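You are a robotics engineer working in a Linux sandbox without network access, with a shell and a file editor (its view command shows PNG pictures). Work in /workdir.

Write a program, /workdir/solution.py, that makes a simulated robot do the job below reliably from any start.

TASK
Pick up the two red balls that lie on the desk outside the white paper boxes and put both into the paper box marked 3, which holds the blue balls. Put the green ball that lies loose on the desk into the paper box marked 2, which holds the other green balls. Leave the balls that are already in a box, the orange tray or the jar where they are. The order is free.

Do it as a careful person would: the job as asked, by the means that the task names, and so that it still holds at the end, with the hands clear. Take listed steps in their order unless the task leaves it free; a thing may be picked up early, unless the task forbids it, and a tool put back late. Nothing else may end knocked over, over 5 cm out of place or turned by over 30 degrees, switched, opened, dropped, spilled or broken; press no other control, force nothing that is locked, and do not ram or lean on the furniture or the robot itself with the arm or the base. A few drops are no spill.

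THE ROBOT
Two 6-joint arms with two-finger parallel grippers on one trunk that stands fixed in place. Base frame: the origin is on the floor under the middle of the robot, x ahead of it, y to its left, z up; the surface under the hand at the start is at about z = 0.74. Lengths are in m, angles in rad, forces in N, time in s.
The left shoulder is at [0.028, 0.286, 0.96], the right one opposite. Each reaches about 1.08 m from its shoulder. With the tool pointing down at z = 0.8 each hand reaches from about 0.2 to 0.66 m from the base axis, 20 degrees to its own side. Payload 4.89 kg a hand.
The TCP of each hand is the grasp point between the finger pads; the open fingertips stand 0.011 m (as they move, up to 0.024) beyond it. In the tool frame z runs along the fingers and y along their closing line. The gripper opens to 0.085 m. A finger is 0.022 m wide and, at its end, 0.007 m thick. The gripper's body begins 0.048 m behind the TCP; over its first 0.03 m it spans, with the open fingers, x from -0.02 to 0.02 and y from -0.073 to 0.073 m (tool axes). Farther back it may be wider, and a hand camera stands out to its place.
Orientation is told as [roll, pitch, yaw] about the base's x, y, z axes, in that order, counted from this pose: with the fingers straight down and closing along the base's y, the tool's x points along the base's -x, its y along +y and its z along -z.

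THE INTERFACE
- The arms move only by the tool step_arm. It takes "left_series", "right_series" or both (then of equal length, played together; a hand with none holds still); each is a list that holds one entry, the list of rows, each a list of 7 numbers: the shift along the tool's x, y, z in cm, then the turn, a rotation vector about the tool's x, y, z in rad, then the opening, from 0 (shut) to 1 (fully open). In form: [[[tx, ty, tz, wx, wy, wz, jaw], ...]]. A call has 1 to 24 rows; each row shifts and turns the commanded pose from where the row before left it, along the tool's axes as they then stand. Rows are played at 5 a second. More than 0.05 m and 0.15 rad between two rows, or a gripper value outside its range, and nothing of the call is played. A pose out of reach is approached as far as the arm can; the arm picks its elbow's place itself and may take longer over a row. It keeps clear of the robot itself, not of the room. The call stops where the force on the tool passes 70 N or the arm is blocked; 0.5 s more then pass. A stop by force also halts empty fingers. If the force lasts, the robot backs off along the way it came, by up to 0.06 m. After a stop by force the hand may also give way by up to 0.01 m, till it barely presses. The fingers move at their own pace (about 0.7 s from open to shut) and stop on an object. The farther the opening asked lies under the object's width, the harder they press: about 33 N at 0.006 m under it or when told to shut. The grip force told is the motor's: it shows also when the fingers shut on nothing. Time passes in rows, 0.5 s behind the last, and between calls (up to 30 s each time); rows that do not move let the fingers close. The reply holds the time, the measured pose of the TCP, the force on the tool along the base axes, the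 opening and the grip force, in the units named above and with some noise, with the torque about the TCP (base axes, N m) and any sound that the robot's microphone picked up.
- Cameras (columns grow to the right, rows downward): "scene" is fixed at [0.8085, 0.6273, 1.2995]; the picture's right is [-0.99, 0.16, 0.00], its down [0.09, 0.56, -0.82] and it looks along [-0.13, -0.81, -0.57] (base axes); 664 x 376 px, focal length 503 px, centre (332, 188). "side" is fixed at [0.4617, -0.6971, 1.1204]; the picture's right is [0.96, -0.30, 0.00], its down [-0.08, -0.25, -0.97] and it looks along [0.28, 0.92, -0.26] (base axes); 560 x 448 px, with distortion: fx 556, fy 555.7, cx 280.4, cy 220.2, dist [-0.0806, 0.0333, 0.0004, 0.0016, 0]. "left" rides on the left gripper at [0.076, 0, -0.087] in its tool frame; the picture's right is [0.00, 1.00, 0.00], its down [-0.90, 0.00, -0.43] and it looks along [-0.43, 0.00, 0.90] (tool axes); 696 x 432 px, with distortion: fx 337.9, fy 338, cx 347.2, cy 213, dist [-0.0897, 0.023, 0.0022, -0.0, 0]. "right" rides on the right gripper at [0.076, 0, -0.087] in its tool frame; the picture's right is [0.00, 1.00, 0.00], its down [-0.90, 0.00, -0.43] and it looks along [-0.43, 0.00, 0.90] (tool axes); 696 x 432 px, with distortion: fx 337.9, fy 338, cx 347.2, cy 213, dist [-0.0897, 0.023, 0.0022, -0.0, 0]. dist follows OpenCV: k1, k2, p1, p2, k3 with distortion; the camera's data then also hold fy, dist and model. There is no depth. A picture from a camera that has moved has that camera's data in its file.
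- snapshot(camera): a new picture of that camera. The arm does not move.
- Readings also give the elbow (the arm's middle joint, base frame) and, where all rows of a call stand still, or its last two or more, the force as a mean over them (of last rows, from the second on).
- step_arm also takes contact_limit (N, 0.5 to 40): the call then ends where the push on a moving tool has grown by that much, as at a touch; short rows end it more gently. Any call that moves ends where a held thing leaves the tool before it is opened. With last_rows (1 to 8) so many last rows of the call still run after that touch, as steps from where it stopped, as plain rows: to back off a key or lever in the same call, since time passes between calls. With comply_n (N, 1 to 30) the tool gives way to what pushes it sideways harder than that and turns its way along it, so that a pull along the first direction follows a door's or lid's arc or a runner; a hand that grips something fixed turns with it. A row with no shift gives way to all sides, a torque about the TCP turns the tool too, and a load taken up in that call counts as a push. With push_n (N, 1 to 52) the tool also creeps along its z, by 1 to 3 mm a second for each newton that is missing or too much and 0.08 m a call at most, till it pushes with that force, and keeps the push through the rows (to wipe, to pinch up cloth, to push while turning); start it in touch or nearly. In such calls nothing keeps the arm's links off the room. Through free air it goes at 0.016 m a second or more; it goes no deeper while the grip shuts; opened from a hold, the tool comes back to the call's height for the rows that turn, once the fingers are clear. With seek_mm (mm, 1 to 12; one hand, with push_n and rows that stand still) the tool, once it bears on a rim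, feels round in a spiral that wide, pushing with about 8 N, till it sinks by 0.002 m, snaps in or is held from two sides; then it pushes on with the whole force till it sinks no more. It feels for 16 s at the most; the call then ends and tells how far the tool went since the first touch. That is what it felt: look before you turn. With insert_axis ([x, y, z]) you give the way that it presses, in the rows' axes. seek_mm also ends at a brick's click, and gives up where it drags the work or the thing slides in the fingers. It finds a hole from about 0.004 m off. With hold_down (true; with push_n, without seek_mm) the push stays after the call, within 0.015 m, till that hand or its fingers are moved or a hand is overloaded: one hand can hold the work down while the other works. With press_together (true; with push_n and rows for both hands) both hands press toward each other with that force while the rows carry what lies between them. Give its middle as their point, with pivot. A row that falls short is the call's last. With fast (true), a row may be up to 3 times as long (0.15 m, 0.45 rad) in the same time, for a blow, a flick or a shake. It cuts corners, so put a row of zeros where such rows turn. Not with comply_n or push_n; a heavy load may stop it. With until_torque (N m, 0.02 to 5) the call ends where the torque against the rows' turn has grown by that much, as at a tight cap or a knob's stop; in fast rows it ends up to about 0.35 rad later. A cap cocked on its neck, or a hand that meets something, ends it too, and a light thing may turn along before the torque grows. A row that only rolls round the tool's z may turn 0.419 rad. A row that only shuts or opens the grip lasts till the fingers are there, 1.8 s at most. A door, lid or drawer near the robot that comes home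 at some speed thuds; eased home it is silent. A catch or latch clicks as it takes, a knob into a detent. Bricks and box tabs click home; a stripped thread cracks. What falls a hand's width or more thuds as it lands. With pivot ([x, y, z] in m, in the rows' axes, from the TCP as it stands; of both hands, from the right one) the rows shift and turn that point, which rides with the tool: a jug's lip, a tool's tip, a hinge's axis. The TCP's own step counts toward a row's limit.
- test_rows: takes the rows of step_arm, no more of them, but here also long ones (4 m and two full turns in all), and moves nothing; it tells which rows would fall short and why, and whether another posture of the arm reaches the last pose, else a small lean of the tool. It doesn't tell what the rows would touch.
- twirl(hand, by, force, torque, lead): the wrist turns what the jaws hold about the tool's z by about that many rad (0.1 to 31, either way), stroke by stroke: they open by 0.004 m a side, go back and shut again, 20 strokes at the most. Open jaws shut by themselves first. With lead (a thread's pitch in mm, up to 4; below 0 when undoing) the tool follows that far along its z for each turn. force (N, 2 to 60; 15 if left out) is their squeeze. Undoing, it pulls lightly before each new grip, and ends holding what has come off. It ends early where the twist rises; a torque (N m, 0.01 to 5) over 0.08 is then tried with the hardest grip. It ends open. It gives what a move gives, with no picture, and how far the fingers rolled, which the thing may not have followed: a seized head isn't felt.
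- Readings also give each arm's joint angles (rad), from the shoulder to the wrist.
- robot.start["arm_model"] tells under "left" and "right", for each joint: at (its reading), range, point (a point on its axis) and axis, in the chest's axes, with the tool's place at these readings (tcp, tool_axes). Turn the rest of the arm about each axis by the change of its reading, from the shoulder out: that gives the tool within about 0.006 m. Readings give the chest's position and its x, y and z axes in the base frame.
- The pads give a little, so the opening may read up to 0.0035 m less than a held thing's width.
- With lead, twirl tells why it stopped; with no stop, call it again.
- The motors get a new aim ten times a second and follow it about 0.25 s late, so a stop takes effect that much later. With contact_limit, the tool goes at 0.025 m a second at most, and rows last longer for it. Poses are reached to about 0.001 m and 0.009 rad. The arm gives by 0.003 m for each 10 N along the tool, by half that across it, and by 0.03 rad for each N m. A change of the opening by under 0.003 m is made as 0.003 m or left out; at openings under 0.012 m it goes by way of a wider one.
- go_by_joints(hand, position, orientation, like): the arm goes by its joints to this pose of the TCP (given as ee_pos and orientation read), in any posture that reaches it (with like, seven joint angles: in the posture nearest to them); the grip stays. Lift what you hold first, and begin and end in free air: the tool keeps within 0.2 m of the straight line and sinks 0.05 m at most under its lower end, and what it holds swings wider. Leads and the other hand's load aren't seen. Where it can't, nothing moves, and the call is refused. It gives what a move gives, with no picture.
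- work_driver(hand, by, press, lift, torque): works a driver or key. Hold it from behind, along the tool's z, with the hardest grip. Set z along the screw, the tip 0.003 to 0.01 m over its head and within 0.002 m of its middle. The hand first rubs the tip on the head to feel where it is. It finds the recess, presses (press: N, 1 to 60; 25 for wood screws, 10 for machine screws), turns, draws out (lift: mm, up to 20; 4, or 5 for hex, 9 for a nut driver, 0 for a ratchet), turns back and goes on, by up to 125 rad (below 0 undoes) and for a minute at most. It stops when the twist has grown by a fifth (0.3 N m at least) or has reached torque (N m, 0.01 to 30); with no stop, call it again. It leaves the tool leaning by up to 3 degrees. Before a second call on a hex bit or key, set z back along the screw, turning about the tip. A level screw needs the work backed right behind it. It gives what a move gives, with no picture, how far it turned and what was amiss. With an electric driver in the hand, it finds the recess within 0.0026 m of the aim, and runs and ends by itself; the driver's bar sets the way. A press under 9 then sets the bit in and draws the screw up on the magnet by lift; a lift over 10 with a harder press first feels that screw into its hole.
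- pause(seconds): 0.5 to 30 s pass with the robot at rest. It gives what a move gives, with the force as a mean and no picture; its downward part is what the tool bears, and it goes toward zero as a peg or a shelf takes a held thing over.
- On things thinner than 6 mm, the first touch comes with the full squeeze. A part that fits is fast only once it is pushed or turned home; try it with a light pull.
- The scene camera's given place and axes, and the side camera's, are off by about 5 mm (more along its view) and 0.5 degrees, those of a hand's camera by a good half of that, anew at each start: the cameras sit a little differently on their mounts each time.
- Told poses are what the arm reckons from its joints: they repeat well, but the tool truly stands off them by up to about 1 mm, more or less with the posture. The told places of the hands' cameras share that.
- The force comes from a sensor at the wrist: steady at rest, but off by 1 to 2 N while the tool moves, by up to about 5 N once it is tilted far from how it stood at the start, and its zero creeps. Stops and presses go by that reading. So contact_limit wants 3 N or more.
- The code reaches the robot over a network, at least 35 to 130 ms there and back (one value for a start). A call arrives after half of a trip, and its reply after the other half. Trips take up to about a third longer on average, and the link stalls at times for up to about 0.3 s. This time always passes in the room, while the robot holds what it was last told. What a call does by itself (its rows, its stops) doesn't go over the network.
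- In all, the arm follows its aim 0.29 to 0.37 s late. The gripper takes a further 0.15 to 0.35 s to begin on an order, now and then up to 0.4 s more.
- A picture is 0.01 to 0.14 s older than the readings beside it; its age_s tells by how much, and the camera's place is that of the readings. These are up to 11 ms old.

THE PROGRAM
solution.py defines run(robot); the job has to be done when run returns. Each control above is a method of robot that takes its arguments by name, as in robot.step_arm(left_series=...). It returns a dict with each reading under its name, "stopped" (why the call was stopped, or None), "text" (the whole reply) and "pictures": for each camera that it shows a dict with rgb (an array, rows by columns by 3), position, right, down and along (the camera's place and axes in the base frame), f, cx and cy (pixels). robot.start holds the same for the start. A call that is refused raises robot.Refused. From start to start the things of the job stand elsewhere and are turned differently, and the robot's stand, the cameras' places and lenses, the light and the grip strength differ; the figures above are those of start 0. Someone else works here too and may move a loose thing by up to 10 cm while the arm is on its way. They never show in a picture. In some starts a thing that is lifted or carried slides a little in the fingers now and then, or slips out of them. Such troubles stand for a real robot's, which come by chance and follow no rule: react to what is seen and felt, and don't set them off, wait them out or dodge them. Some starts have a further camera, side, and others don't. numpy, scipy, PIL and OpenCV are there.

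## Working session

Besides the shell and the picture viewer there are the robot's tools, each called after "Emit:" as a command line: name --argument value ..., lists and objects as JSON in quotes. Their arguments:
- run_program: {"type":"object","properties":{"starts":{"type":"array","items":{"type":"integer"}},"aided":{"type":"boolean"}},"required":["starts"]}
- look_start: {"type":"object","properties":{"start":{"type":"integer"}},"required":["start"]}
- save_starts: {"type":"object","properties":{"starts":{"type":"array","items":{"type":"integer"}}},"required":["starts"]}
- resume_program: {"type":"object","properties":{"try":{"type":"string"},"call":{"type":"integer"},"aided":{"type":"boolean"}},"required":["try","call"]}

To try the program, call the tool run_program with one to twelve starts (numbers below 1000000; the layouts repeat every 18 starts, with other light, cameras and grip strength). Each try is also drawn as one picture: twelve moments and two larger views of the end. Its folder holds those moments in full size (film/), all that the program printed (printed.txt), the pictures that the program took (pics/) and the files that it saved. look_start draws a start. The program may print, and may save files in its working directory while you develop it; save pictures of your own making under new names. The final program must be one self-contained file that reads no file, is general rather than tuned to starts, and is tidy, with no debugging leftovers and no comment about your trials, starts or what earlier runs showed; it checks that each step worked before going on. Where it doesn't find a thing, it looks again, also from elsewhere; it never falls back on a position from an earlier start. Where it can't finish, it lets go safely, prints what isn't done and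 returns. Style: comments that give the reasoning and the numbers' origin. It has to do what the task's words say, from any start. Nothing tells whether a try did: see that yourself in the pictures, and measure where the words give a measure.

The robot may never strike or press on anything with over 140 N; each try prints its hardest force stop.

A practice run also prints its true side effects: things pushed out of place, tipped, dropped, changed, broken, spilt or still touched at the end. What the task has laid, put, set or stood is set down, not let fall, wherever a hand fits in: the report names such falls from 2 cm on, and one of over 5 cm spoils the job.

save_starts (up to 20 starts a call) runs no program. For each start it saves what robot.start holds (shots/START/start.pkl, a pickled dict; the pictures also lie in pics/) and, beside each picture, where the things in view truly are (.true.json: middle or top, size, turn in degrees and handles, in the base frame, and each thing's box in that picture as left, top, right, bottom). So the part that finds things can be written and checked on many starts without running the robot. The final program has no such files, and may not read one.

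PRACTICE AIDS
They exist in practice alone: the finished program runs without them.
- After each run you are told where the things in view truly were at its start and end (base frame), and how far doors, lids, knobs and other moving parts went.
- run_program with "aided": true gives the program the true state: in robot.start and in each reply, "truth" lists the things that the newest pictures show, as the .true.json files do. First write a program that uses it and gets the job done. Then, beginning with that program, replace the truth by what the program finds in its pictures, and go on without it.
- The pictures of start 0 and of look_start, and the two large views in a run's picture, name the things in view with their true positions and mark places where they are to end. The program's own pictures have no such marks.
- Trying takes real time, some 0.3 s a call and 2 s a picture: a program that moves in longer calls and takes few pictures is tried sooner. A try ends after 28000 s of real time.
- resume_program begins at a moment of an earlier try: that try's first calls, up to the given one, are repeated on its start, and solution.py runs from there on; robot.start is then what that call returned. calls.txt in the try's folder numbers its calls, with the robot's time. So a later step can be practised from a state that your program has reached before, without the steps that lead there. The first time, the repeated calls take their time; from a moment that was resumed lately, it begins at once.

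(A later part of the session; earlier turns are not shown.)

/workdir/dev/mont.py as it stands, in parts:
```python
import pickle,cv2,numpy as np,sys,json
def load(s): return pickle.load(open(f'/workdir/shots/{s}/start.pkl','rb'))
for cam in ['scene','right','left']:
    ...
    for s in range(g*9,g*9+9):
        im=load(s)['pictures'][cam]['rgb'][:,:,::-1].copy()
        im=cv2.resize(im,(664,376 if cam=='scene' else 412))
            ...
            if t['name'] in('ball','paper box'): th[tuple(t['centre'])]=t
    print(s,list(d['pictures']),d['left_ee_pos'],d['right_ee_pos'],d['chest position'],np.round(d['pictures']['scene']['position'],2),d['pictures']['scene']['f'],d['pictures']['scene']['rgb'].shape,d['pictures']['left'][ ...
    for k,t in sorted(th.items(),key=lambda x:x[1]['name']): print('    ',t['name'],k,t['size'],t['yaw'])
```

View /workdir/dev/m_scene0.png

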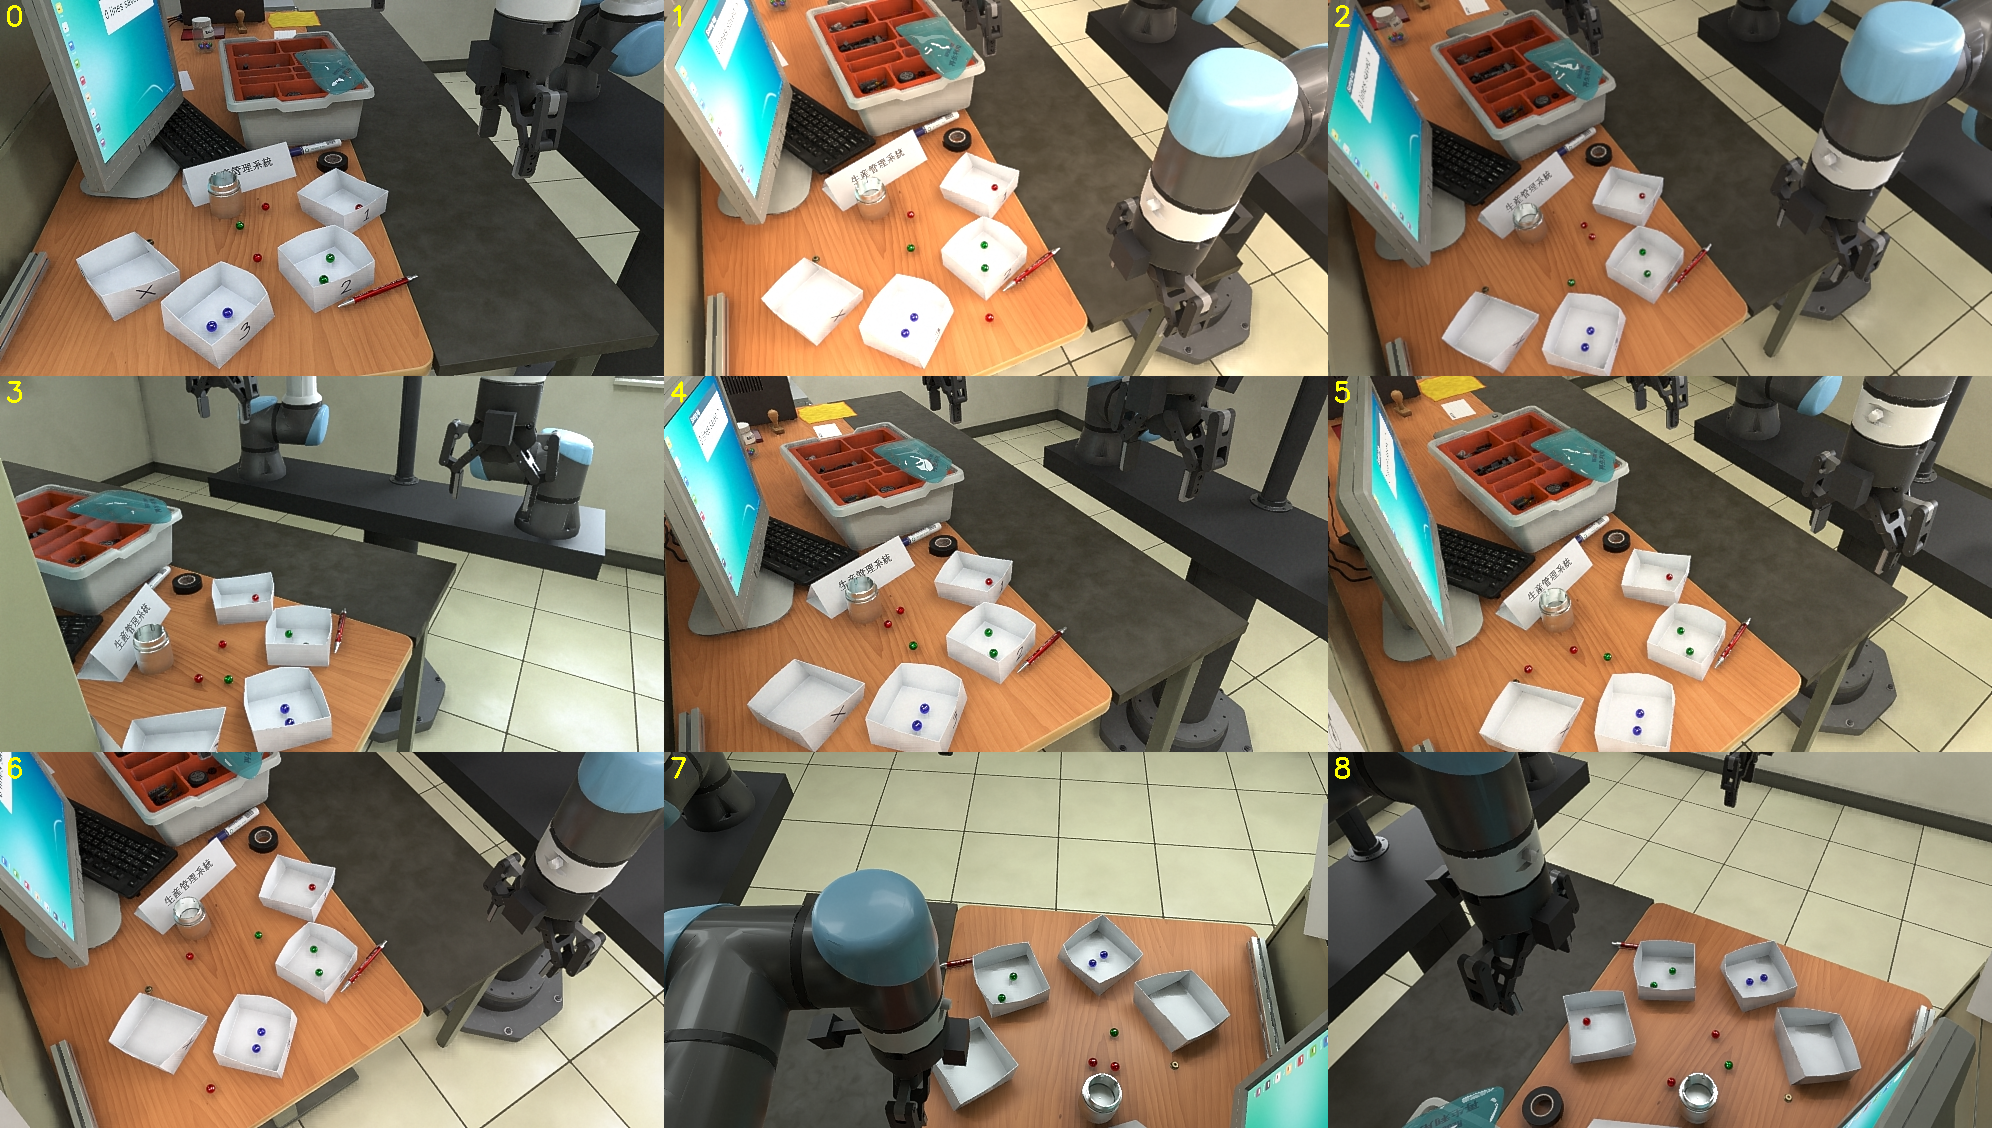

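View /workdir/dev/m_scene1.png

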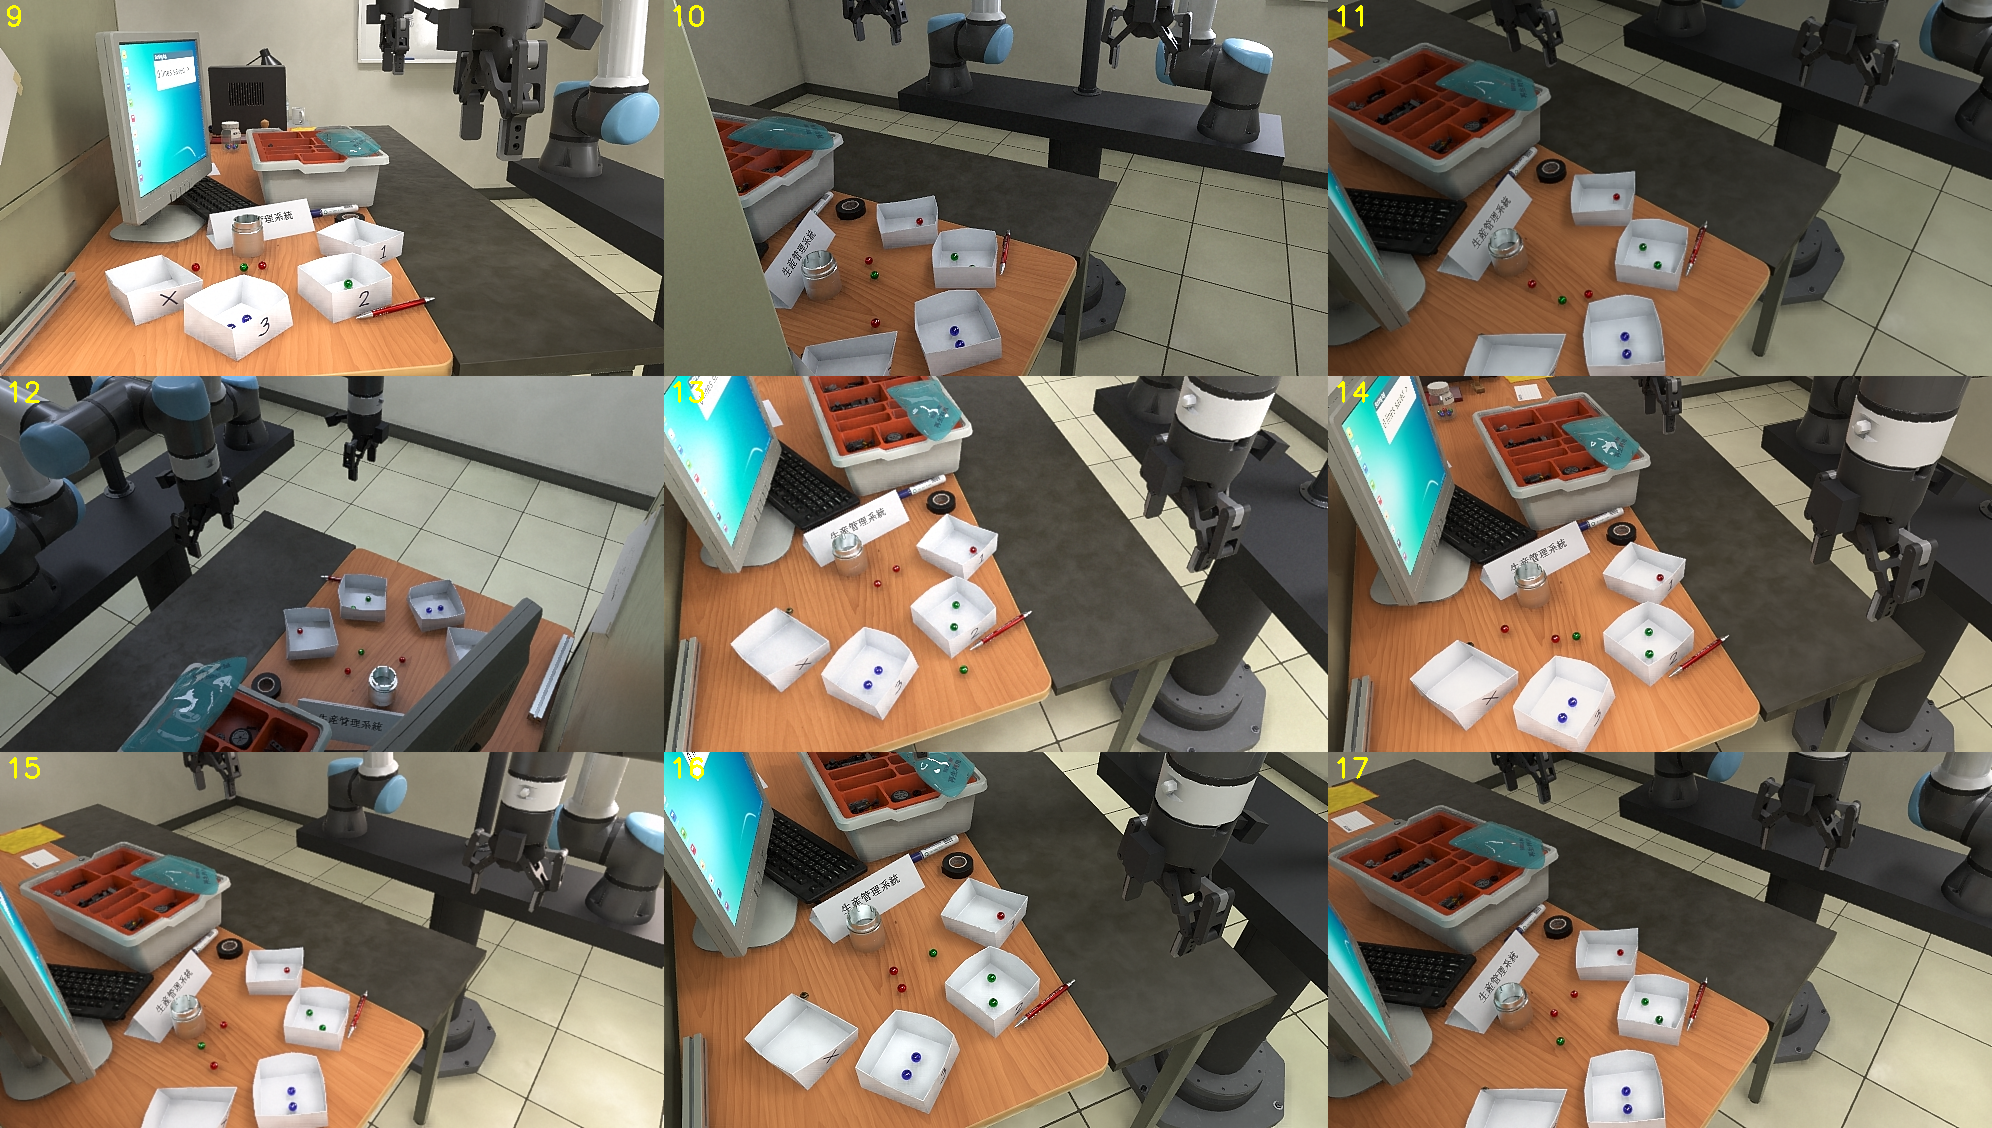

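View /workdir/dev/m_left0.png

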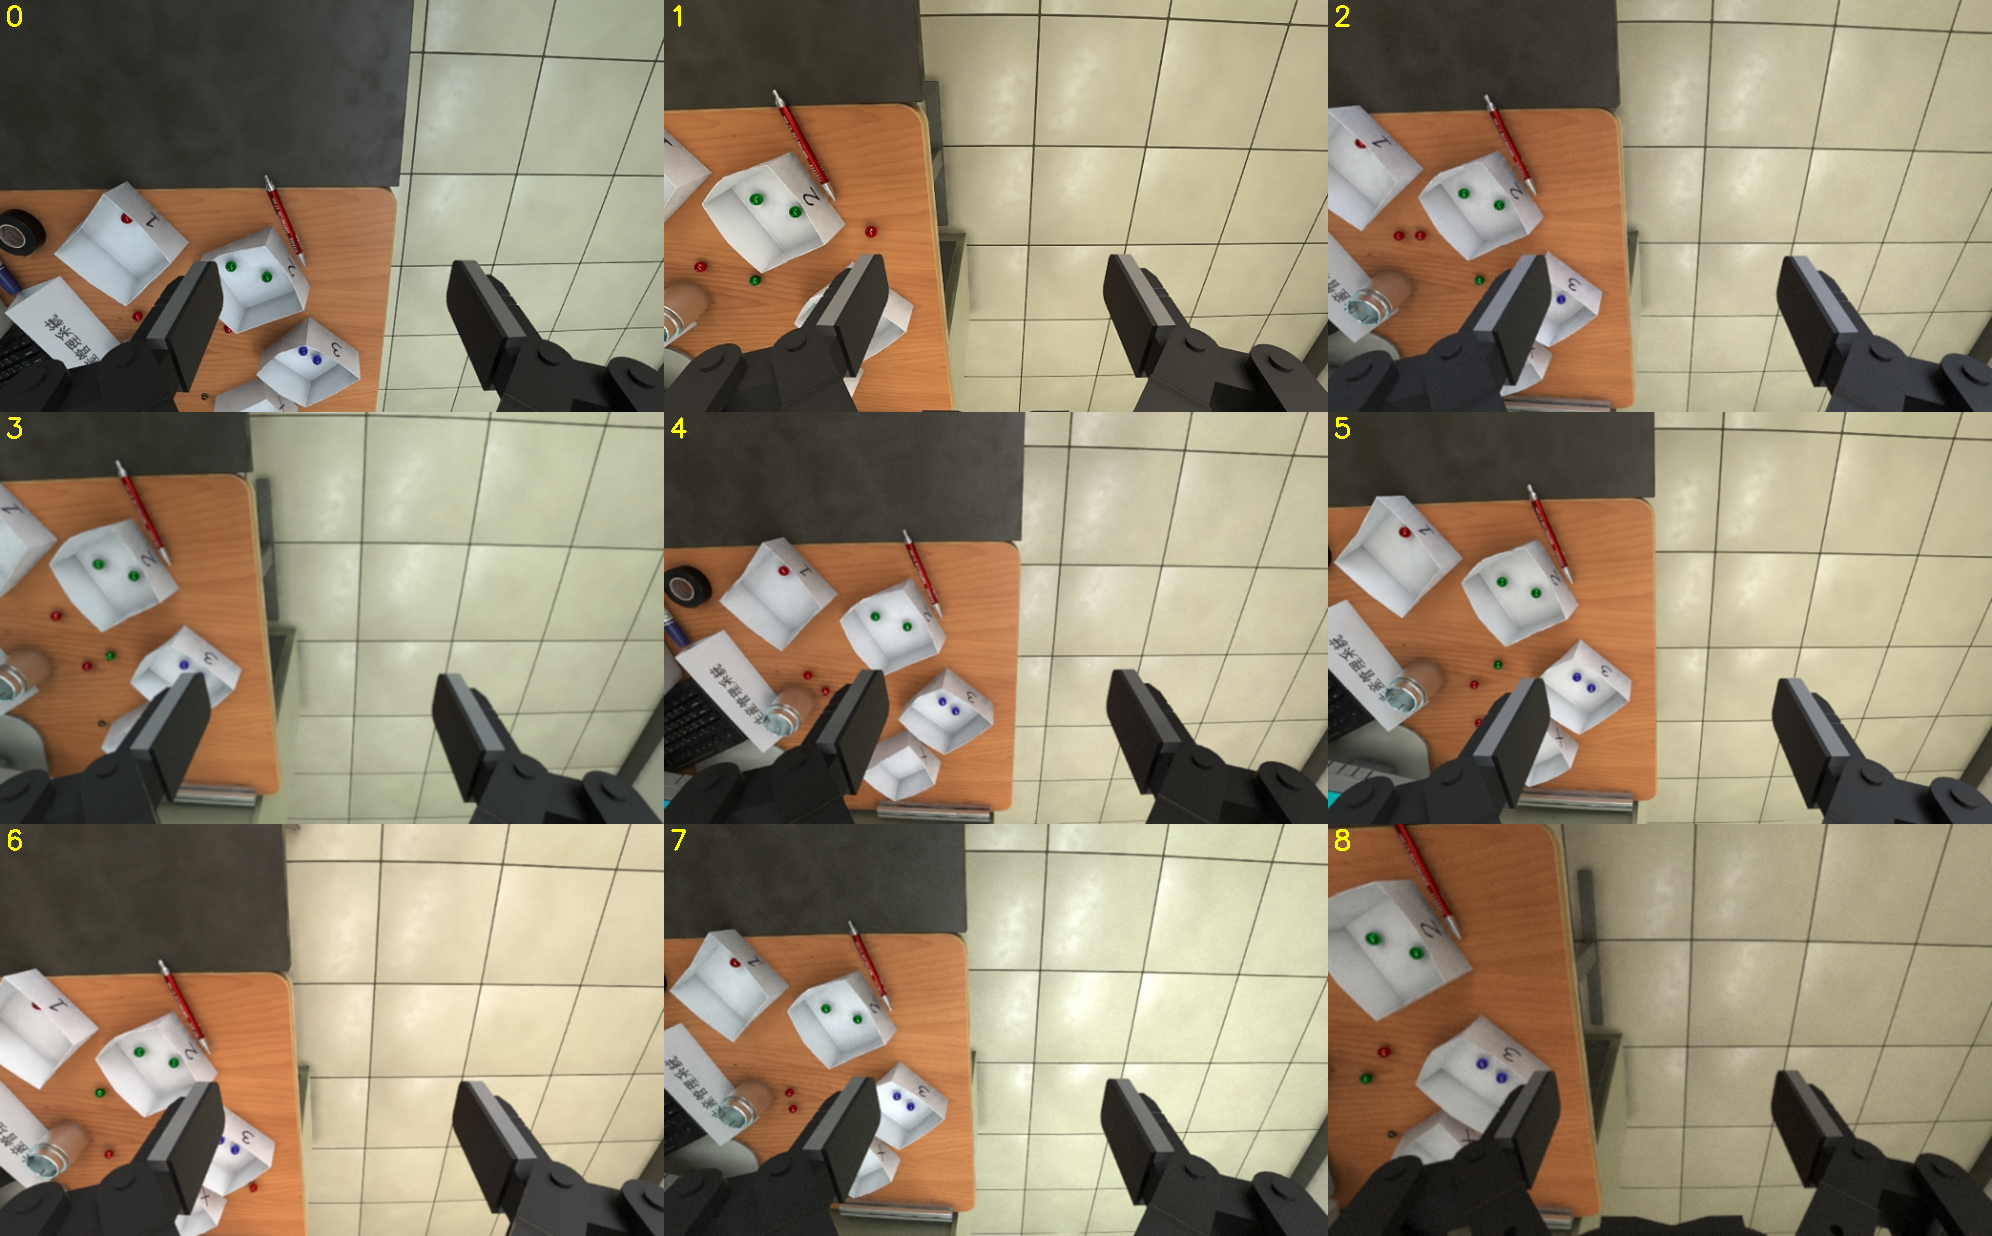

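```bash
cd /workdir; cat > dev/c1.py <<'E'
import pickle,cv2,numpy as np
def load(s): return pickle.load(open(f'/workdir/shots/{s}/start.pkl','rb'))
ims=[]
for s in range(12):
    d=load(s);p=d['pictures']['side']
    im=cv2.resize(p['rgb'][:,:,::-1].copy(),(480,384)); cv2.putText(im,str(s),(5,25),0,0.9,(0,255,255),2); ims.append(im)
    print(s,p['position'],p['rgb'].shape)
cv2.imwrite('dev/a.png',np.vstack([np.hstack(ims[i*4:i*4+4]) for i in range(3)]))
E
python3 dev/c1.py
```

```text
0 [ 0.4617 -0.6971  1.1204] (448, 560, 3)
1 [1.4314 0.8058 1.3201] (448, 560, 3)
2 [ 0.9109 -0.7163  1.1647] (448, 560, 3)
3 [ 0.5896 -0.6482  1.1874] (448, 560, 3)
4 [0.332  0.5864 1.1039] (448, 560, 3)
5 [0.366  0.6171 1.2482] (448, 560, 3)
6 [ 0.867  -0.8259  1.1775] (448, 560, 3)
7 [1.3115 0.4627 1.1925] (448, 560, 3)
8 [ 0.2608 -0.5399  1.2434] (448, 560, 3)
9 [ 0.6211 -0.7125  1.2094] (448, 560, 3)
10 [ 0.3114 -0.7414  1.0706] (448, 560, 3)
11 [0.5639 0.6844 1.1601] (448, 560, 3)
```

View /workdir/dev/a.png

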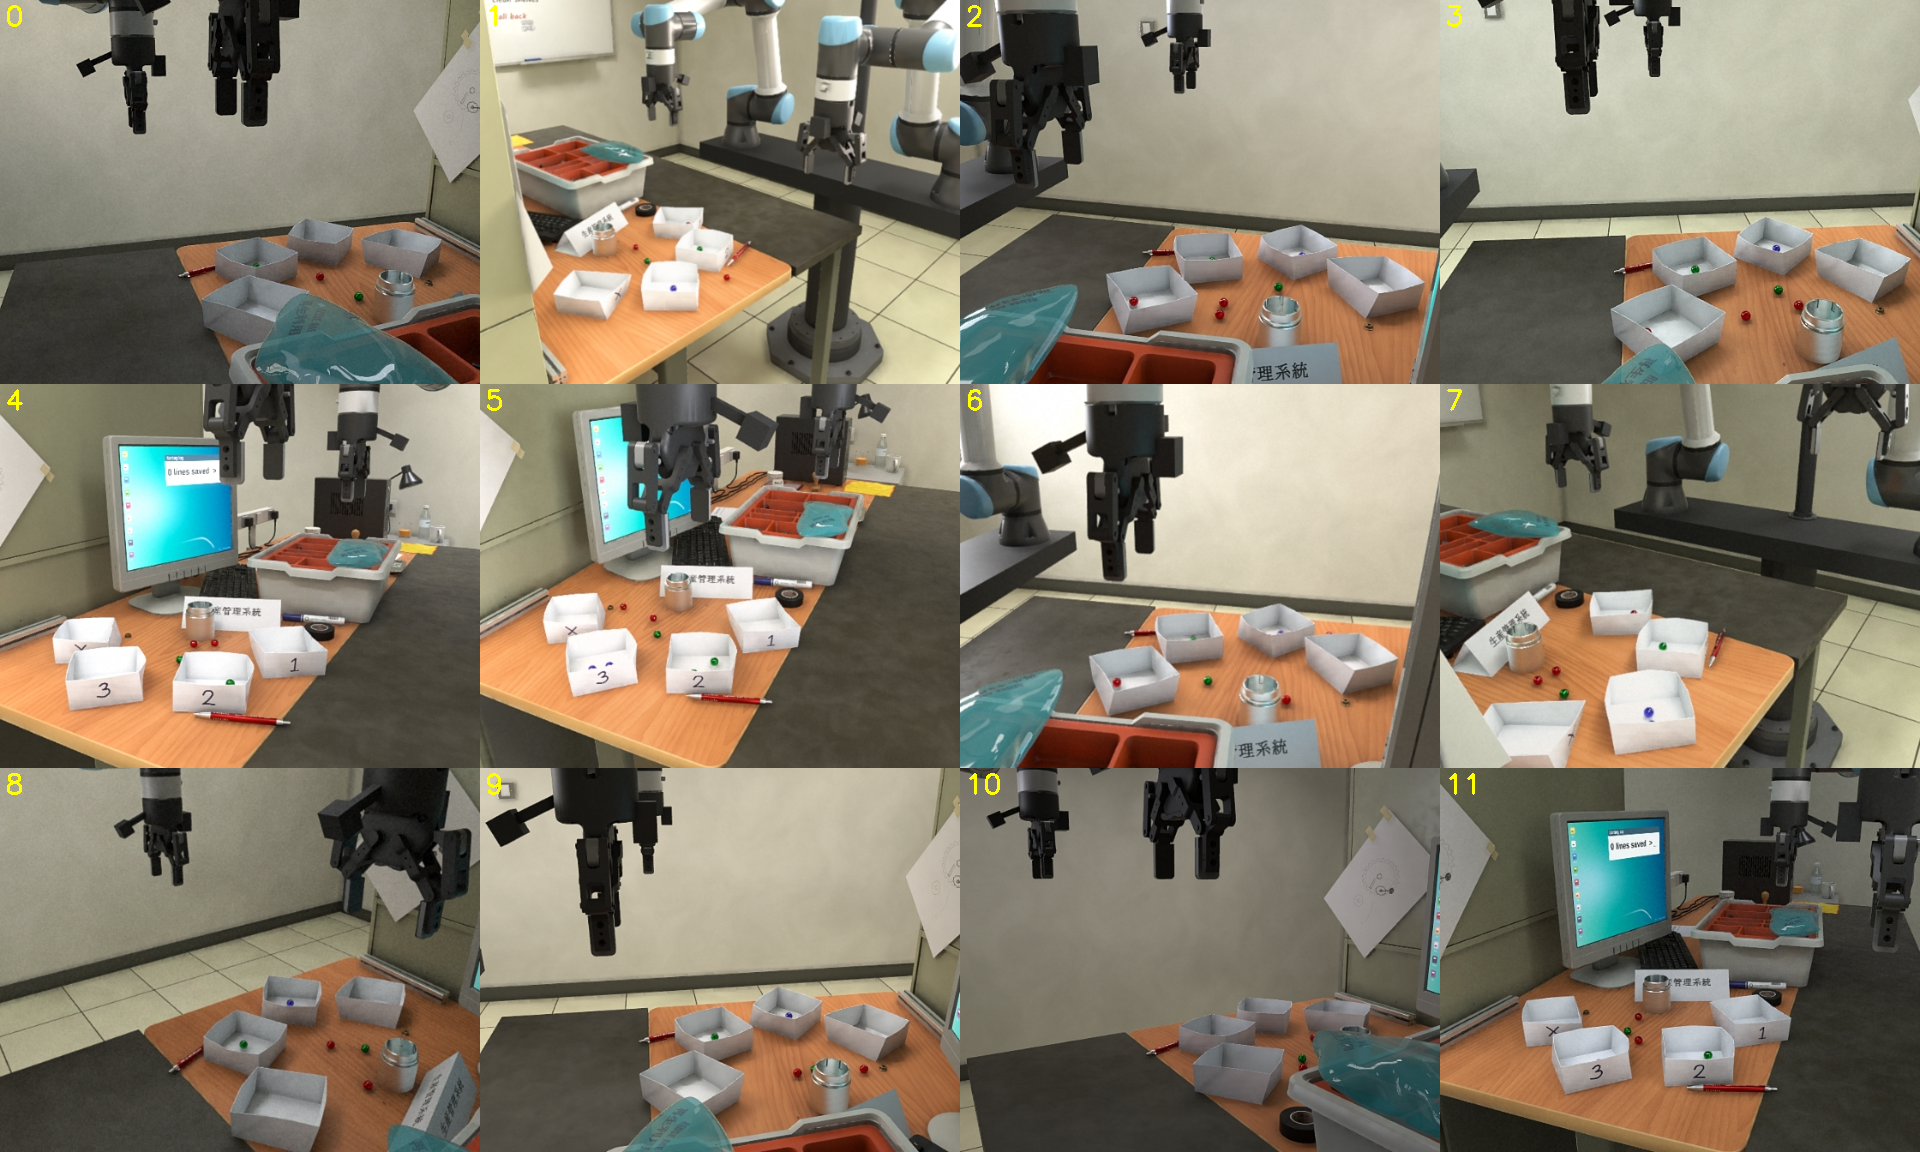

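```bash
cd /workdir; cat > dev/lib.py <<'E'
import pickle,cv2,numpy as np,json
from scipy.spatial.transform import Rotation as Rot
def load(s): return pickle.load(open(f'/workdir/shots/{s}/start.pkl','rb'))
def truth(s):
    th={}
    for c in load(s)['pictures']:
        for t in json.load(open(f'/workdir/shots/{s}/pics/000_{c}.true.json'))['things']:
            th[(t['name'],)+tuple(t['centre'])]=t
    return list(th.values())
def Kd(p):
    K=np.array([[p['f'],0,p['cx']],[0,p.get('fy',p['f']),p['cy']],[0,0,1.]])
    return K,np.array(p.get('dist',np.zeros(5)),float)
def axes(p): return np.array([p['right'],p['down'],p['along']],float)
def proj(p,X):
    X=np.asarray(X,float).reshape(-1,3); c=(X-np.array(p['position']))@axes(p).T
    K,d=Kd(p); x=c[:,0]/c[:,2]; y=c[:,1]/c[:,2]; r2=x*x+y*y
    f=1+d[0]*r2+d[1]*r2*r2+d[4]*r2**3
    xd=x*f+2*d[2]*x*y+d[3]*(r2+2*x*x); yd=y*f+d[2]*(r2+2*y*y)+2*d[3]*x*y
    return np.c_[K[0,0]*xd+K[0,2],K[1,1]*yd+K[1,2]]
def ray(p,uv):
    K,d=Kd(p); n=cv2.undistortPoints(np.asarray(uv,float).reshape(-1,1,2),K,d).reshape(-1,2)
    return np.c_[n,np.ones(len(n))]@axes(p)
def onplane(p,uv,z):
    r=ray(p,uv); o=np.array(p['position']); return o+r*((z-o[2])/r[:,2])[:,None]
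def tri(obs):
    A=np.zeros((3,3));b=np.zeros(3)
    for p,uv in obs:
        r=ray(p,uv)[0]; r/=np.linalg.norm(r); M=np.eye(3)-np.outer(r,r); A+=M; b+=M@np.array(p['position'])
    return np.linalg.solve(A,b)
R0=np.diag([-1.,1,-1])
def Rof(rpy): return Rot.from_euler('xyz',rpy).as_matrix()@R0
E
cat > dev/c2.py <<'E'
from lib import *
ims=[]
for s,cam,hand in [(9,'side','right'),(6,'side','right'),(3,'scene','left'),(7,'side','left')]:
    d=load(s);p=d['pictures'][cam]
    R=Rof(d[hand+'_orientation']);t=np.array(d[hand+'_ee_pos'])
    # rectify to plane through tcp
    view=abs(np.array(p['along'])@R[:,0])>0.7
    u=np.arange(-0.13,0.13,0.0005);v=np.arange(-0.26,0.04,0.0005)
    U,V=np.meshgrid(u,v)
    X=t+U[...,None]*(R[:,1] if view else R[:,0])+V[...,None]*R[:,2]
    uv=proj(p,X).reshape(U.shape+(2,)).astype(np.float32)
    im=cv2.remap(p['rgb'][:,:,::-1].copy(),uv[...,0],uv[...,1],cv2.INTER_CUBIC)
    im=(255*(im/255.)**0.55).astype(np.uint8)
    for k in range(-12,13,2):
        x=int((k/100+0.13)/0.0005); cv2.line(im,(x,0),(x,599),(0,200,0) if k else (0,0,255),1); cv2.putText(im,str(k),(x,595),0,0.4,(0,0,255))
    for k in range(-24,4,2):
        y=int((k/100+0.26)/0.0005); cv2.line(im,(0,y),(519,y),(0,200,0) if k else (0,0,255),1); cv2.putText(im,str(k),(0,y),0,0.4,(0,0,255))
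    ims.append(im)
cv2.imwrite('a.png',np.hstack(ims[:3]))
E
cd dev; python3 c2.py
```

```text
(no output)
```

View /workdir/dev/a.png

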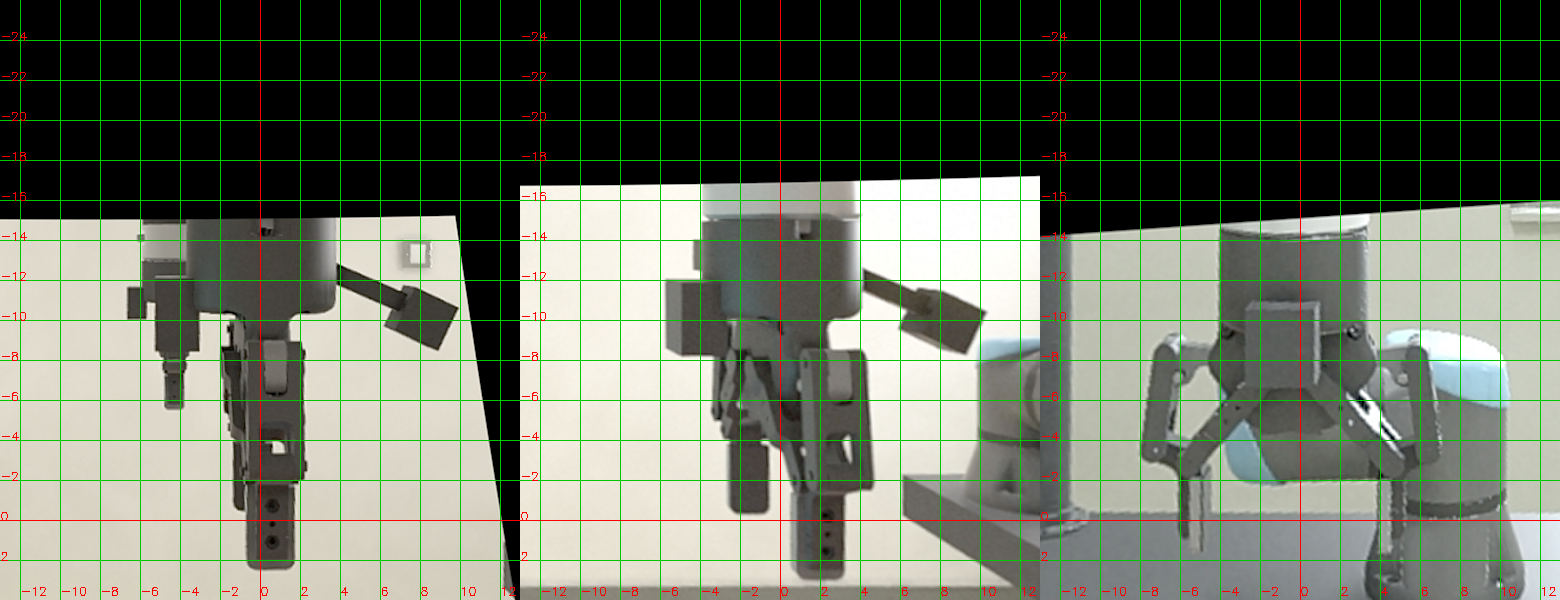

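```bash
cd /workdir/dev; cat > c3.py <<'E'
from lib import *
def off(s):
    b=[t for t in truth(s) if t['name']=='paper box' and t['yaw']==-135][0]
    return np.array(b['centre'])-np.array([0.886,0.128,0.764])
def P(s,c):
    p=dict(load(s)['pictures'][c]); p['position']=np.array(p['position'])-off(s); return p
k=560/480
def sd(s,x,y): return (P(s,'side'),((x-480*(s%4))*k,(y-384*(s//4))*k))
def sc(s,x,y): return (P(s,'scene'),(x-664*(s%3),y-376*((s%9)//3)))
print('mon top near',tri([sd(4,104,437),sd(11,1551,813),sc(9,97,33)]))
print('mon bottom near',tri([sd(4,114,592),sd(11,1564,965),sc(9,130,226),sc(0,102,198)]))
print('mon bottom far',tri([sd(4,238,562),sd(11,1668,940),sc(9,212,177),sc(0,181,107)]))
print('mon top far',tri([sd(11,1668,818),sc(9,203,36)]))
print('jar top',tri([sd(4,200,606),sd(11,1656,979),sc(9,247,217),sc(0,224,178),sd(9,831,1068),sc(7,1101,1087)]))
print('card top l',tri([sd(4,184,597),sd(11,1635,969),sc(9,208,213),sc(0,181,170)]))
print('card top r',tri([sd(4,280,600),sd(11,1728,969),sc(9,308,199),sc(0,288,149)]))
print('tray corner',tri([sd(4,252,568),sc(9,256,169),sc(0,227,103)]))
print('tray corner',tri([sd(4,385,577),sc(9,388,160),sc(0,373,92)]))
for s in range(18):
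    o=off(s); out=[]
    for t in truth(s):
        if (t['name']=='ball' and t['centre'][2]<0.7485) or (t['name']=='paper box' and t['yaw']!=-145):
            c=np.array(t['centre']); out.append('%s(%.3f,%.3f) L%.3f R%.3f'%(t['name'][0],*(c-o)[:2],np.hypot(c[0]-.06,c[1]-.42),np.hypot(c[0]-.06,c[1]+.42)))
    print(s,o[:2].round(2),' | '.join(sorted(out)))
m=load(0)['arm_model']['right'];pt=np.array(m['point']);print(np.linalg.norm(np.diff(pt,axis=0),axis=1),np.linalg.norm(pt[-1]-m['tcp']))
E
python3 c3.py
```

```text
mon top near [ 1.10165793 -0.1255468   1.14188057]
mon bottom near [ 1.07531857 -0.09607438  0.82033862]
mon bottom far [ 0.97305476 -0.46000462  0.80564362]
mon top far [ 0.96442717 -0.42553903  1.13004478]
jar top [ 0.87715055 -0.13183825  0.80948237]
card top l [ 0.9550787  -0.19061684  0.80086619]
card top r [ 0.75211988 -0.24064612  0.80554269]
tray corner [ 0.86514112 -0.35278681  0.8460228 ]
tray corner [ 0.55790008 -0.34918844  0.8569105 ]
0 [0. 0.] b(0.810,-0.124) L0.927 R0.806 | b(0.830,0.013) L0.871 R0.883 | b(0.857,-0.075) L0.938 R0.868 | p(0.723,0.063) L0.753 R0.820 | p(0.886,0.128) L0.876 R0.991
1 [0. 0.] b(0.761,0.172) L0.744 R0.918 | b(0.820,-0.089) L0.915 R0.829 | b(0.842,-0.013) L0.894 R0.882 | p(0.723,0.063) L0.753 R0.820 | p(0.886,0.128) L0.876 R0.991
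2 [0. 0.] b(0.783,-0.054) L0.865 R0.810 | b(0.784,-0.089) L0.885 R0.796 | b(0.864,0.018) L0.899 R0.916 | p(0.723,0.063) L0.753 R0.820 | p(0.886,0.128) L0.876 R0.991
3 [-0.05  0.  ] b(0.793,-0.059) L0.834 R0.773 | b(0.862,0.006) L0.858 R0.864 | b(0.882,-0.040) L0.899 R0.860 | p(0.723,0.063) L0.709 R0.780 | p(0.886,0.128) L0.829 R0.950
4 [-0.05 -0.05] b(0.825,-0.102) L0.916 R0.764 | b(0.840,-0.006) L0.871 R0.816 | b(0.858,-0.079) L0.928 R0.803 | p(0.723,0.063) L0.736 R0.751 | p(0.886,0.128) L0.848 R0.922
5 [-0.05 -0.05] b(0.855,-0.003) L0.882 R0.830 | b(0.895,-0.054) L0.944 R0.846 | b(0.979,-0.068) L1.022 R0.920 | p(0.723,0.063) L0.736 R0.751 | p(0.886,0.128) L0.848 R0.922
6 [-0.05 -0.1 ] b(0.787,-0.050) L0.885 R0.729 | b(0.917,-0.079) L1.005 R0.842 | b(0.992,0.163) L0.952 R1.006 | p(0.723,0.063) L0.765 R0.723 | p(0.886,0.128) L0.869 R0.896
7 [0. 0.] b(0.874,-0.070) L0.950 R0.886 | b(0.910,-0.074) L0.983 R0.918 | b(0.911,-0.013) L0.955 R0.943 | p(0.723,0.063) L0.753 R0.820 | p(0.886,0.128) L0.876 R0.991
8 [-0.05 -0.05] b(0.828,-0.123) L0.931 R0.759 | b(0.860,-0.009) L0.890 R0.832 | b(0.902,-0.053) L0.949 R0.853 | p(0.723,0.063) L0.736 R0.751 | p(0.886,0.128) L0.848 R0.922
9 [0. 0.] b(0.854,-0.057) L0.926 R0.873 | b(0.886,-0.053) L0.952 R0.904 | b(0.970,-0.065) L1.031 R0.977 | p(0.723,0.063) L0.753 R0.820 | p(0.886,0.128) L0.876 R0.991
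10 [ 0.05 -0.05] b(0.790,-0.109) L0.971 R0.823 | b(0.819,-0.074) L0.974 R0.862 | b(0.913,-0.002) L1.018 R0.975 | p(0.723,0.062) L0.821 R0.834 | p(0.886,0.128) L0.940 R1.008
11 [ 0.05 -0.05] b(0.850,0.023) L0.952 R0.927 | b(0.885,-0.004) L0.995 R0.948 | b(0.892,-0.069) L1.034 R0.932 | p(0.723,0.063) L0.821 R0.834 | p(0.886,0.128) L0.940 R1.008
12 [ 0.   -0.05] b(0.792,-0.128) L0.945 R0.771 | b(0.793,-0.068) L0.909 R0.793 | b(0.882,-0.040) L0.967 R0.886 | p(0.723,0.063) L0.778 R0.792 | p(0.886,0.128) L0.894 R0.965
13 [ 0.   -0.05] b(0.741,0.169) L0.745 R0.868 | b(0.800,-0.093) L0.930 R0.790 | b(0.842,-0.067) L0.949 R0.839 | p(0.723,0.063) L0.778 R0.792 | p(0.886,0.128) L0.894 R0.965
14 [ 0.   -0.05] b(0.834,-0.006) L0.909 R0.855 | b(0.869,-0.014) L0.943 R0.884 | b(0.946,-0.071) L1.038 R0.935 | p(0.723,0.063) L0.778 R0.792 | p(0.886,0.128) L0.894 R0.965
15 [ 0.05 -0.05] b(0.840,-0.084) L0.998 R0.878 | b(0.901,-0.079) L1.047 R0.937 | b(0.918,-0.025) L1.034 R0.971 | p(0.723,0.063) L0.821 R0.834 | p(0.886,0.128) L0.940 R1.008
16 [-0.05 -0.1 ] b(0.786,-0.057) L0.889 R0.725 | b(0.858,-0.007) L0.915 R0.811 | b(0.860,-0.047) L0.940 R0.798 | p(0.723,0.063) L0.765 R0.723 | p(0.886,0.128) L0.869 R0.896
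17 [ 0.   -0.05] b(0.781,-0.087) L0.910 R0.775 | b(0.836,-0.084) L0.953 R0.827 | b(0.872,-0.030) L0.953 R0.881 | p(0.723,0.062) L0.778 R0.792 | p(0.886,0.128) L0.894 R0.965
[0.13804376 0.         0.44473313 0.39207493 0.12702756 0.14133665] 0.14210003518648404
```

```bash
cd /workdir; cat > dev/probe_head.py <<'E'
import numpy as np, pickle, time
from scipy.spatial.transform import Rotation as Rot
R0=np.diag([-1.,1,-1])
def Rof(rpy): return Rot.from_euler('xyz',rpy).as_matrix()@R0
def ori(yaw,tilt): return Rot.from_euler('ZY',[yaw,tilt]).as_matrix()@R0
class H:
    def __init__(s,robot): s.robot=robot; s.r=robot.start; s.saved=[]
    def pose(s,h): return np.array(s.r[h+'_ee_pos']),Rof(s.r[h+'_orientation'])
    def rows(s,h,p1,yaw,tilt,jaw,step=0.04):
        p,R=s.pose(h); p1=np.array(p1)
        e=Rot.from_matrix(R@R0).as_euler('ZYX'); y0=e[0]
        if hasattr(s,'y'+h): y0+=2*np.pi*round((getattr(s,'y'+h)-y0)/(2*np.pi))
        e0=np.array([y0,e[1],e[2]]); e1=np.array([yaw,tilt,0]); setattr(s,'y'+h,yaw)
        n=int(max(1,np.ceil(np.linalg.norm(p1-p)/step),np.ceil(np.linalg.norm(e1-e0)/0.135)))
        rows=[];p0=p.copy()
        for i in range(1,n+1):
            q=p0+(p1-p0)*i/n; Q=Rot.from_euler('ZYX',e0+(e1-e0)*i/n).as_matrix()@R0
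            rows.append([*map(float,R.T@(q-p)*100),*map(float,Rot.from_matrix(R.T@Q).as_rotvec()),jaw]); p,R=q,Q
        return rows
    def go(s,h,p1,yaw,tilt,jaw=1.0,**kw):
        rows=s.rows(h,p1,yaw,tilt,jaw)
        for i in range(0,len(rows),24):
            t=time.time()
            s.r=s.robot.step_arm(**{h+'_series':[rows[i:i+24]]},**kw)
            print(h,'go',p1,yaw,tilt,len(rows),'->',s.r[h+'_ee_pos'],s.r[h+'_orientation'],s.r[h+'_joint angles'],s.r['stopped'],list(s.r.get('pictures',{})),s.r['clock'],round(time.time()-t,1))
        return s.r
    def snap(s,c):
        r=s.robot.snapshot(camera=c); s.saved.append((c,r)); return r
E
cat dev/probe_head.py > solution.py; cat >> solution.py <<'E'
def run(robot):
    h=H(robot)
    r=h.go('left',(0.72,0.15,1.0),0,0); print(r['text']); h.saved.append(('left',r))
    r=h.snap('left'); print(r['text'],list(r))
    print(robot.test_rows(left_series=[h.rows('left',(1.0,0.1,0.95),0,0,1.0)]))
    h.go('left',(0.72,0.0,1.0),0,0); h.snap('left')
    h.go('left',(0.80,0.1,1.0),1.57,0); h.snap('left')
    h.go('left',(0.80,0.1,1.0),2.4,0.3); h.snap('left')
    h.go('left',(0.55,0.35,1.05),0,0)
    h.go('right',(0.72,-0.1,1.0),0,0); h.snap('right')
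    h.go('right',(0.80,-0.1,1.0),1.57,0); h.snap('right')
    h.go('right',(0.82,0.0,1.0),3.0,0.35); h.snap('right');h.snap('scene')
    pickle.dump(h.saved,open('views.pkl','wb'))
E
```

```text
(no output)
```

Emit:
run_program --starts '[0]'

```text
start 0: the program ran to its end; ended at 21 s after 17 calls; force stops 0; side effects: none; picture: runs/002_start0/film.png
truly, at the start (base frame, m): ball middle [0.81, -0.124, 0.748], turned -84.0 degrees; paper box middle [0.886, 0.128, 0.764], turned -135.0 degrees; ball middle [0.83, 0.013, 0.748], turned 112.0 degrees; ball middle [0.857, -0.075, 0.748], turned -92.0 degrees; paper box middle [0.723, 0.063, 0.764], turned -155.0 degrees; plastic bag middle [0.634, -0.424, 0.886]; large gear wheel middle [0.622, -0.385, 0.825], turned -90.0 degrees; pen button middle [0.604, 0.097, 0.745], slid to -0.0 (shut 0.0, open 0.006); ballpoint pen middle [0.659, 0.113, 0.745], turned 108.0 degrees; joining pin middle [0.725, -0.372, 0.824], turned 24.0 degrees; joining pin middle [0.743, -0.362, 0.824], turned 70.0 degrees; small gear wheel middle [0.687, -0.418, 0.825], turned -90.0 degrees; small model wheel middle [0.725, -0.403, 0.831], turned -90.0 degrees; three-hole strut middle [0.752, -0.406, 0.826], turned -86.0 degrees; insulating tape roll middle [0.663, -0.252, 0.749], turned -90.0 degrees; three-hole strut middle [0.788, -0.379, 0.826], turned -8.0 degrees
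truly, at the end (base frame, m): ball middle [0.81, -0.124, 0.748], turned -84.0 degrees; paper box middle [0.886, 0.128, 0.764], turned -135.0 degrees; ball middle [0.83, 0.013, 0.748], turned 112.0 degrees; ball middle [0.857, -0.075, 0.748], turned -92.0 degrees; paper box middle [0.723, 0.063, 0.764], turned -155.0 degrees; ball middle [0.715, 0.034, 0.749], turned -90.0 degrees; ball middle [0.732, 0.081, 0.749], turned -90.0 degrees; turned aluminium cup middle [0.88, -0.137, 0.774], turned -90.0 degrees; ball middle [0.876, 0.123, 0.749], turned -90.0 degrees; paper box middle [0.674, -0.094, 0.763], turned -145.0 degrees; ball middle [0.897, 0.144, 0.749], turned -90.0 degrees; paper box middle [1.021, 0.039, 0.763], turned -148.0 degrees; ball middle [0.642, -0.09, 0.749], turned -90.0 degrees; ballpoint pen middle [0.659, 0.113, 0.745], turned 108.0 degrees; flange nut middle [1.008, -0.061, 0.743], turned -80.0 degrees; folded desk sign middle [0.856, -0.231, 0.77], turned -159.0 degrees
truly, parts that move: pen button slides from 0 (shut) to 6 (open) mm: -0 at the start, -0 to -0 on the way, -0 at the end; grave key slides from 0 (shut) to 3 (open) mm: -0 at the start, -0 to -0 on the way, -0 at the end; escape key slides from 0 (shut) to 3 (open) mm: -0 at the start, -0 to -0 on the way, -0 at the end; tab key slides from 0 (shut) to 3 (open) mm: -0 at the start, -0 to -0 on the way, -0 at the end
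left go (0.72, 0.15, 1.0) 0 0 5 -> [0.7197, 0.1495, 1.0003] [-0.002, 0.003, 0.0] [0.199, 0.538, 0.0, 1.246, 1.78, 1.569, 0.199] None [] 1.7 0.9
clock: 1.7
left_ee_pos: [0.7197, 0.1495, 1.0003]
left_orientation: [-0.002, 0.003, 0.0]
left_wrist_force: [0.3, 0.3, -0.1]
left_moment: [-0.04, 0.0, -0.01]
left_opening: 0.0851
left_grip_force: 0.0
left_joint angles: [0.199, 0.538, 0.0, 1.246, 1.78, 1.569, 0.199]
left_elbow: [0.2721, 0.3702, 1.325]
right_ee_pos: [0.5951, -0.2537, 1.0773]
right_orientation: [0.0, 0.0, -0.002]
right_wrist_force: [0.0, 0.0, 0.5]
right_moment: [0.0, 0.0, 0.0]
right_opening: 0.0851
right_grip_force: 0.1
right_joint angles: [0.059, 0.134, 0.0, 1.595, 1.73, 1.571, 0.061]
right_elbow: [0.1159, -0.4099, 1.381]
left joints allow a turn about the tool's z of: [3.142, -2.793]
chest position: [0.0002, -0.0001, 0.96]
chest axes: [[1.0, -0.0001, 0.0], [0.0001, 1.0, 0.0], [0.0, 0.0, 1.0]]
taken ['stopped', 'text', 'taken', 'pictures']
{'stopped': None, 'text': 'left hand would fall short: row 6, 7, 8 (row 6: joint 3 at its end (1 is at the shoulder); short by 0.035 m and 0.0 rad; no clear posture reaches the last pose from here)', 'left hand would fall short': 'row 6, 7, 8 (row 6: joint 3 at its end (1 is at the shoulder); short by 0.035 m and 0.0 rad; no clear posture reaches the last pose from here)', 'pictures': {}}
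left go (0.72, 0.0, 1.0) 0 0 4 -> [0.7209, 0.0004, 0.9996] [0.0, 0.002, 0.0] [0.394, 0.723, 0.0, 0.942, 1.665, 1.571, 0.394] None [] 3.3 0.8
left go (0.8, 0.1, 1.0) 1.57 0 12 -> [0.8001, 0.0996, 0.9997] [-0.004, -0.002, 1.569] [0.243, 0.794, 0.0, 0.819, 1.614, 1.573, 1.812] None [] 6.5 1.9
left go (0.8, 0.1, 1.0) 2.4 0.3 7 -> [0.7992, 0.1005, 1.0008] [-0.002, 0.304, 2.403] [0.194, 0.627, 0.0, 1.199, 2.087, 1.417, 2.618] None [] 8.7 1.2
left go (0.55, 0.35, 1.05) 0 0 18 -> [0.5506, 0.3501, 1.0511] [0.002, -0.002, -0.002] [-0.131, -0.009, 0.0, 1.817, 1.808, 1.573, -0.133] None [] 13.0 2.2
right go (0.72, -0.1, 1.0) 0 0 6 -> [0.7199, -0.1007, 1.0003] [0.0, 0.0, 0.0] [0.267, 0.586, 0.0, 1.166, 1.752, 1.571, 0.267] None [] 15.1 1.5
right go (0.8, -0.1, 1.0) 1.57 0 12 -> [0.8005, -0.1001, 1.0004] [0.004, 0.002, 1.567] [0.241, 0.799, 0.0, 0.806, 1.6, 1.573, -1.326] None [] 18.3 1.7
right go (0.82, 0.0, 1.0) 3.0 0.35 11 -> [0.8192, 0.0003, 0.9999] [0.0, 0.356, 3.0] [0.401, 0.81, 0.0, 0.908, 2.025, 1.751, -2.628] None [] 21.2 1.4
```

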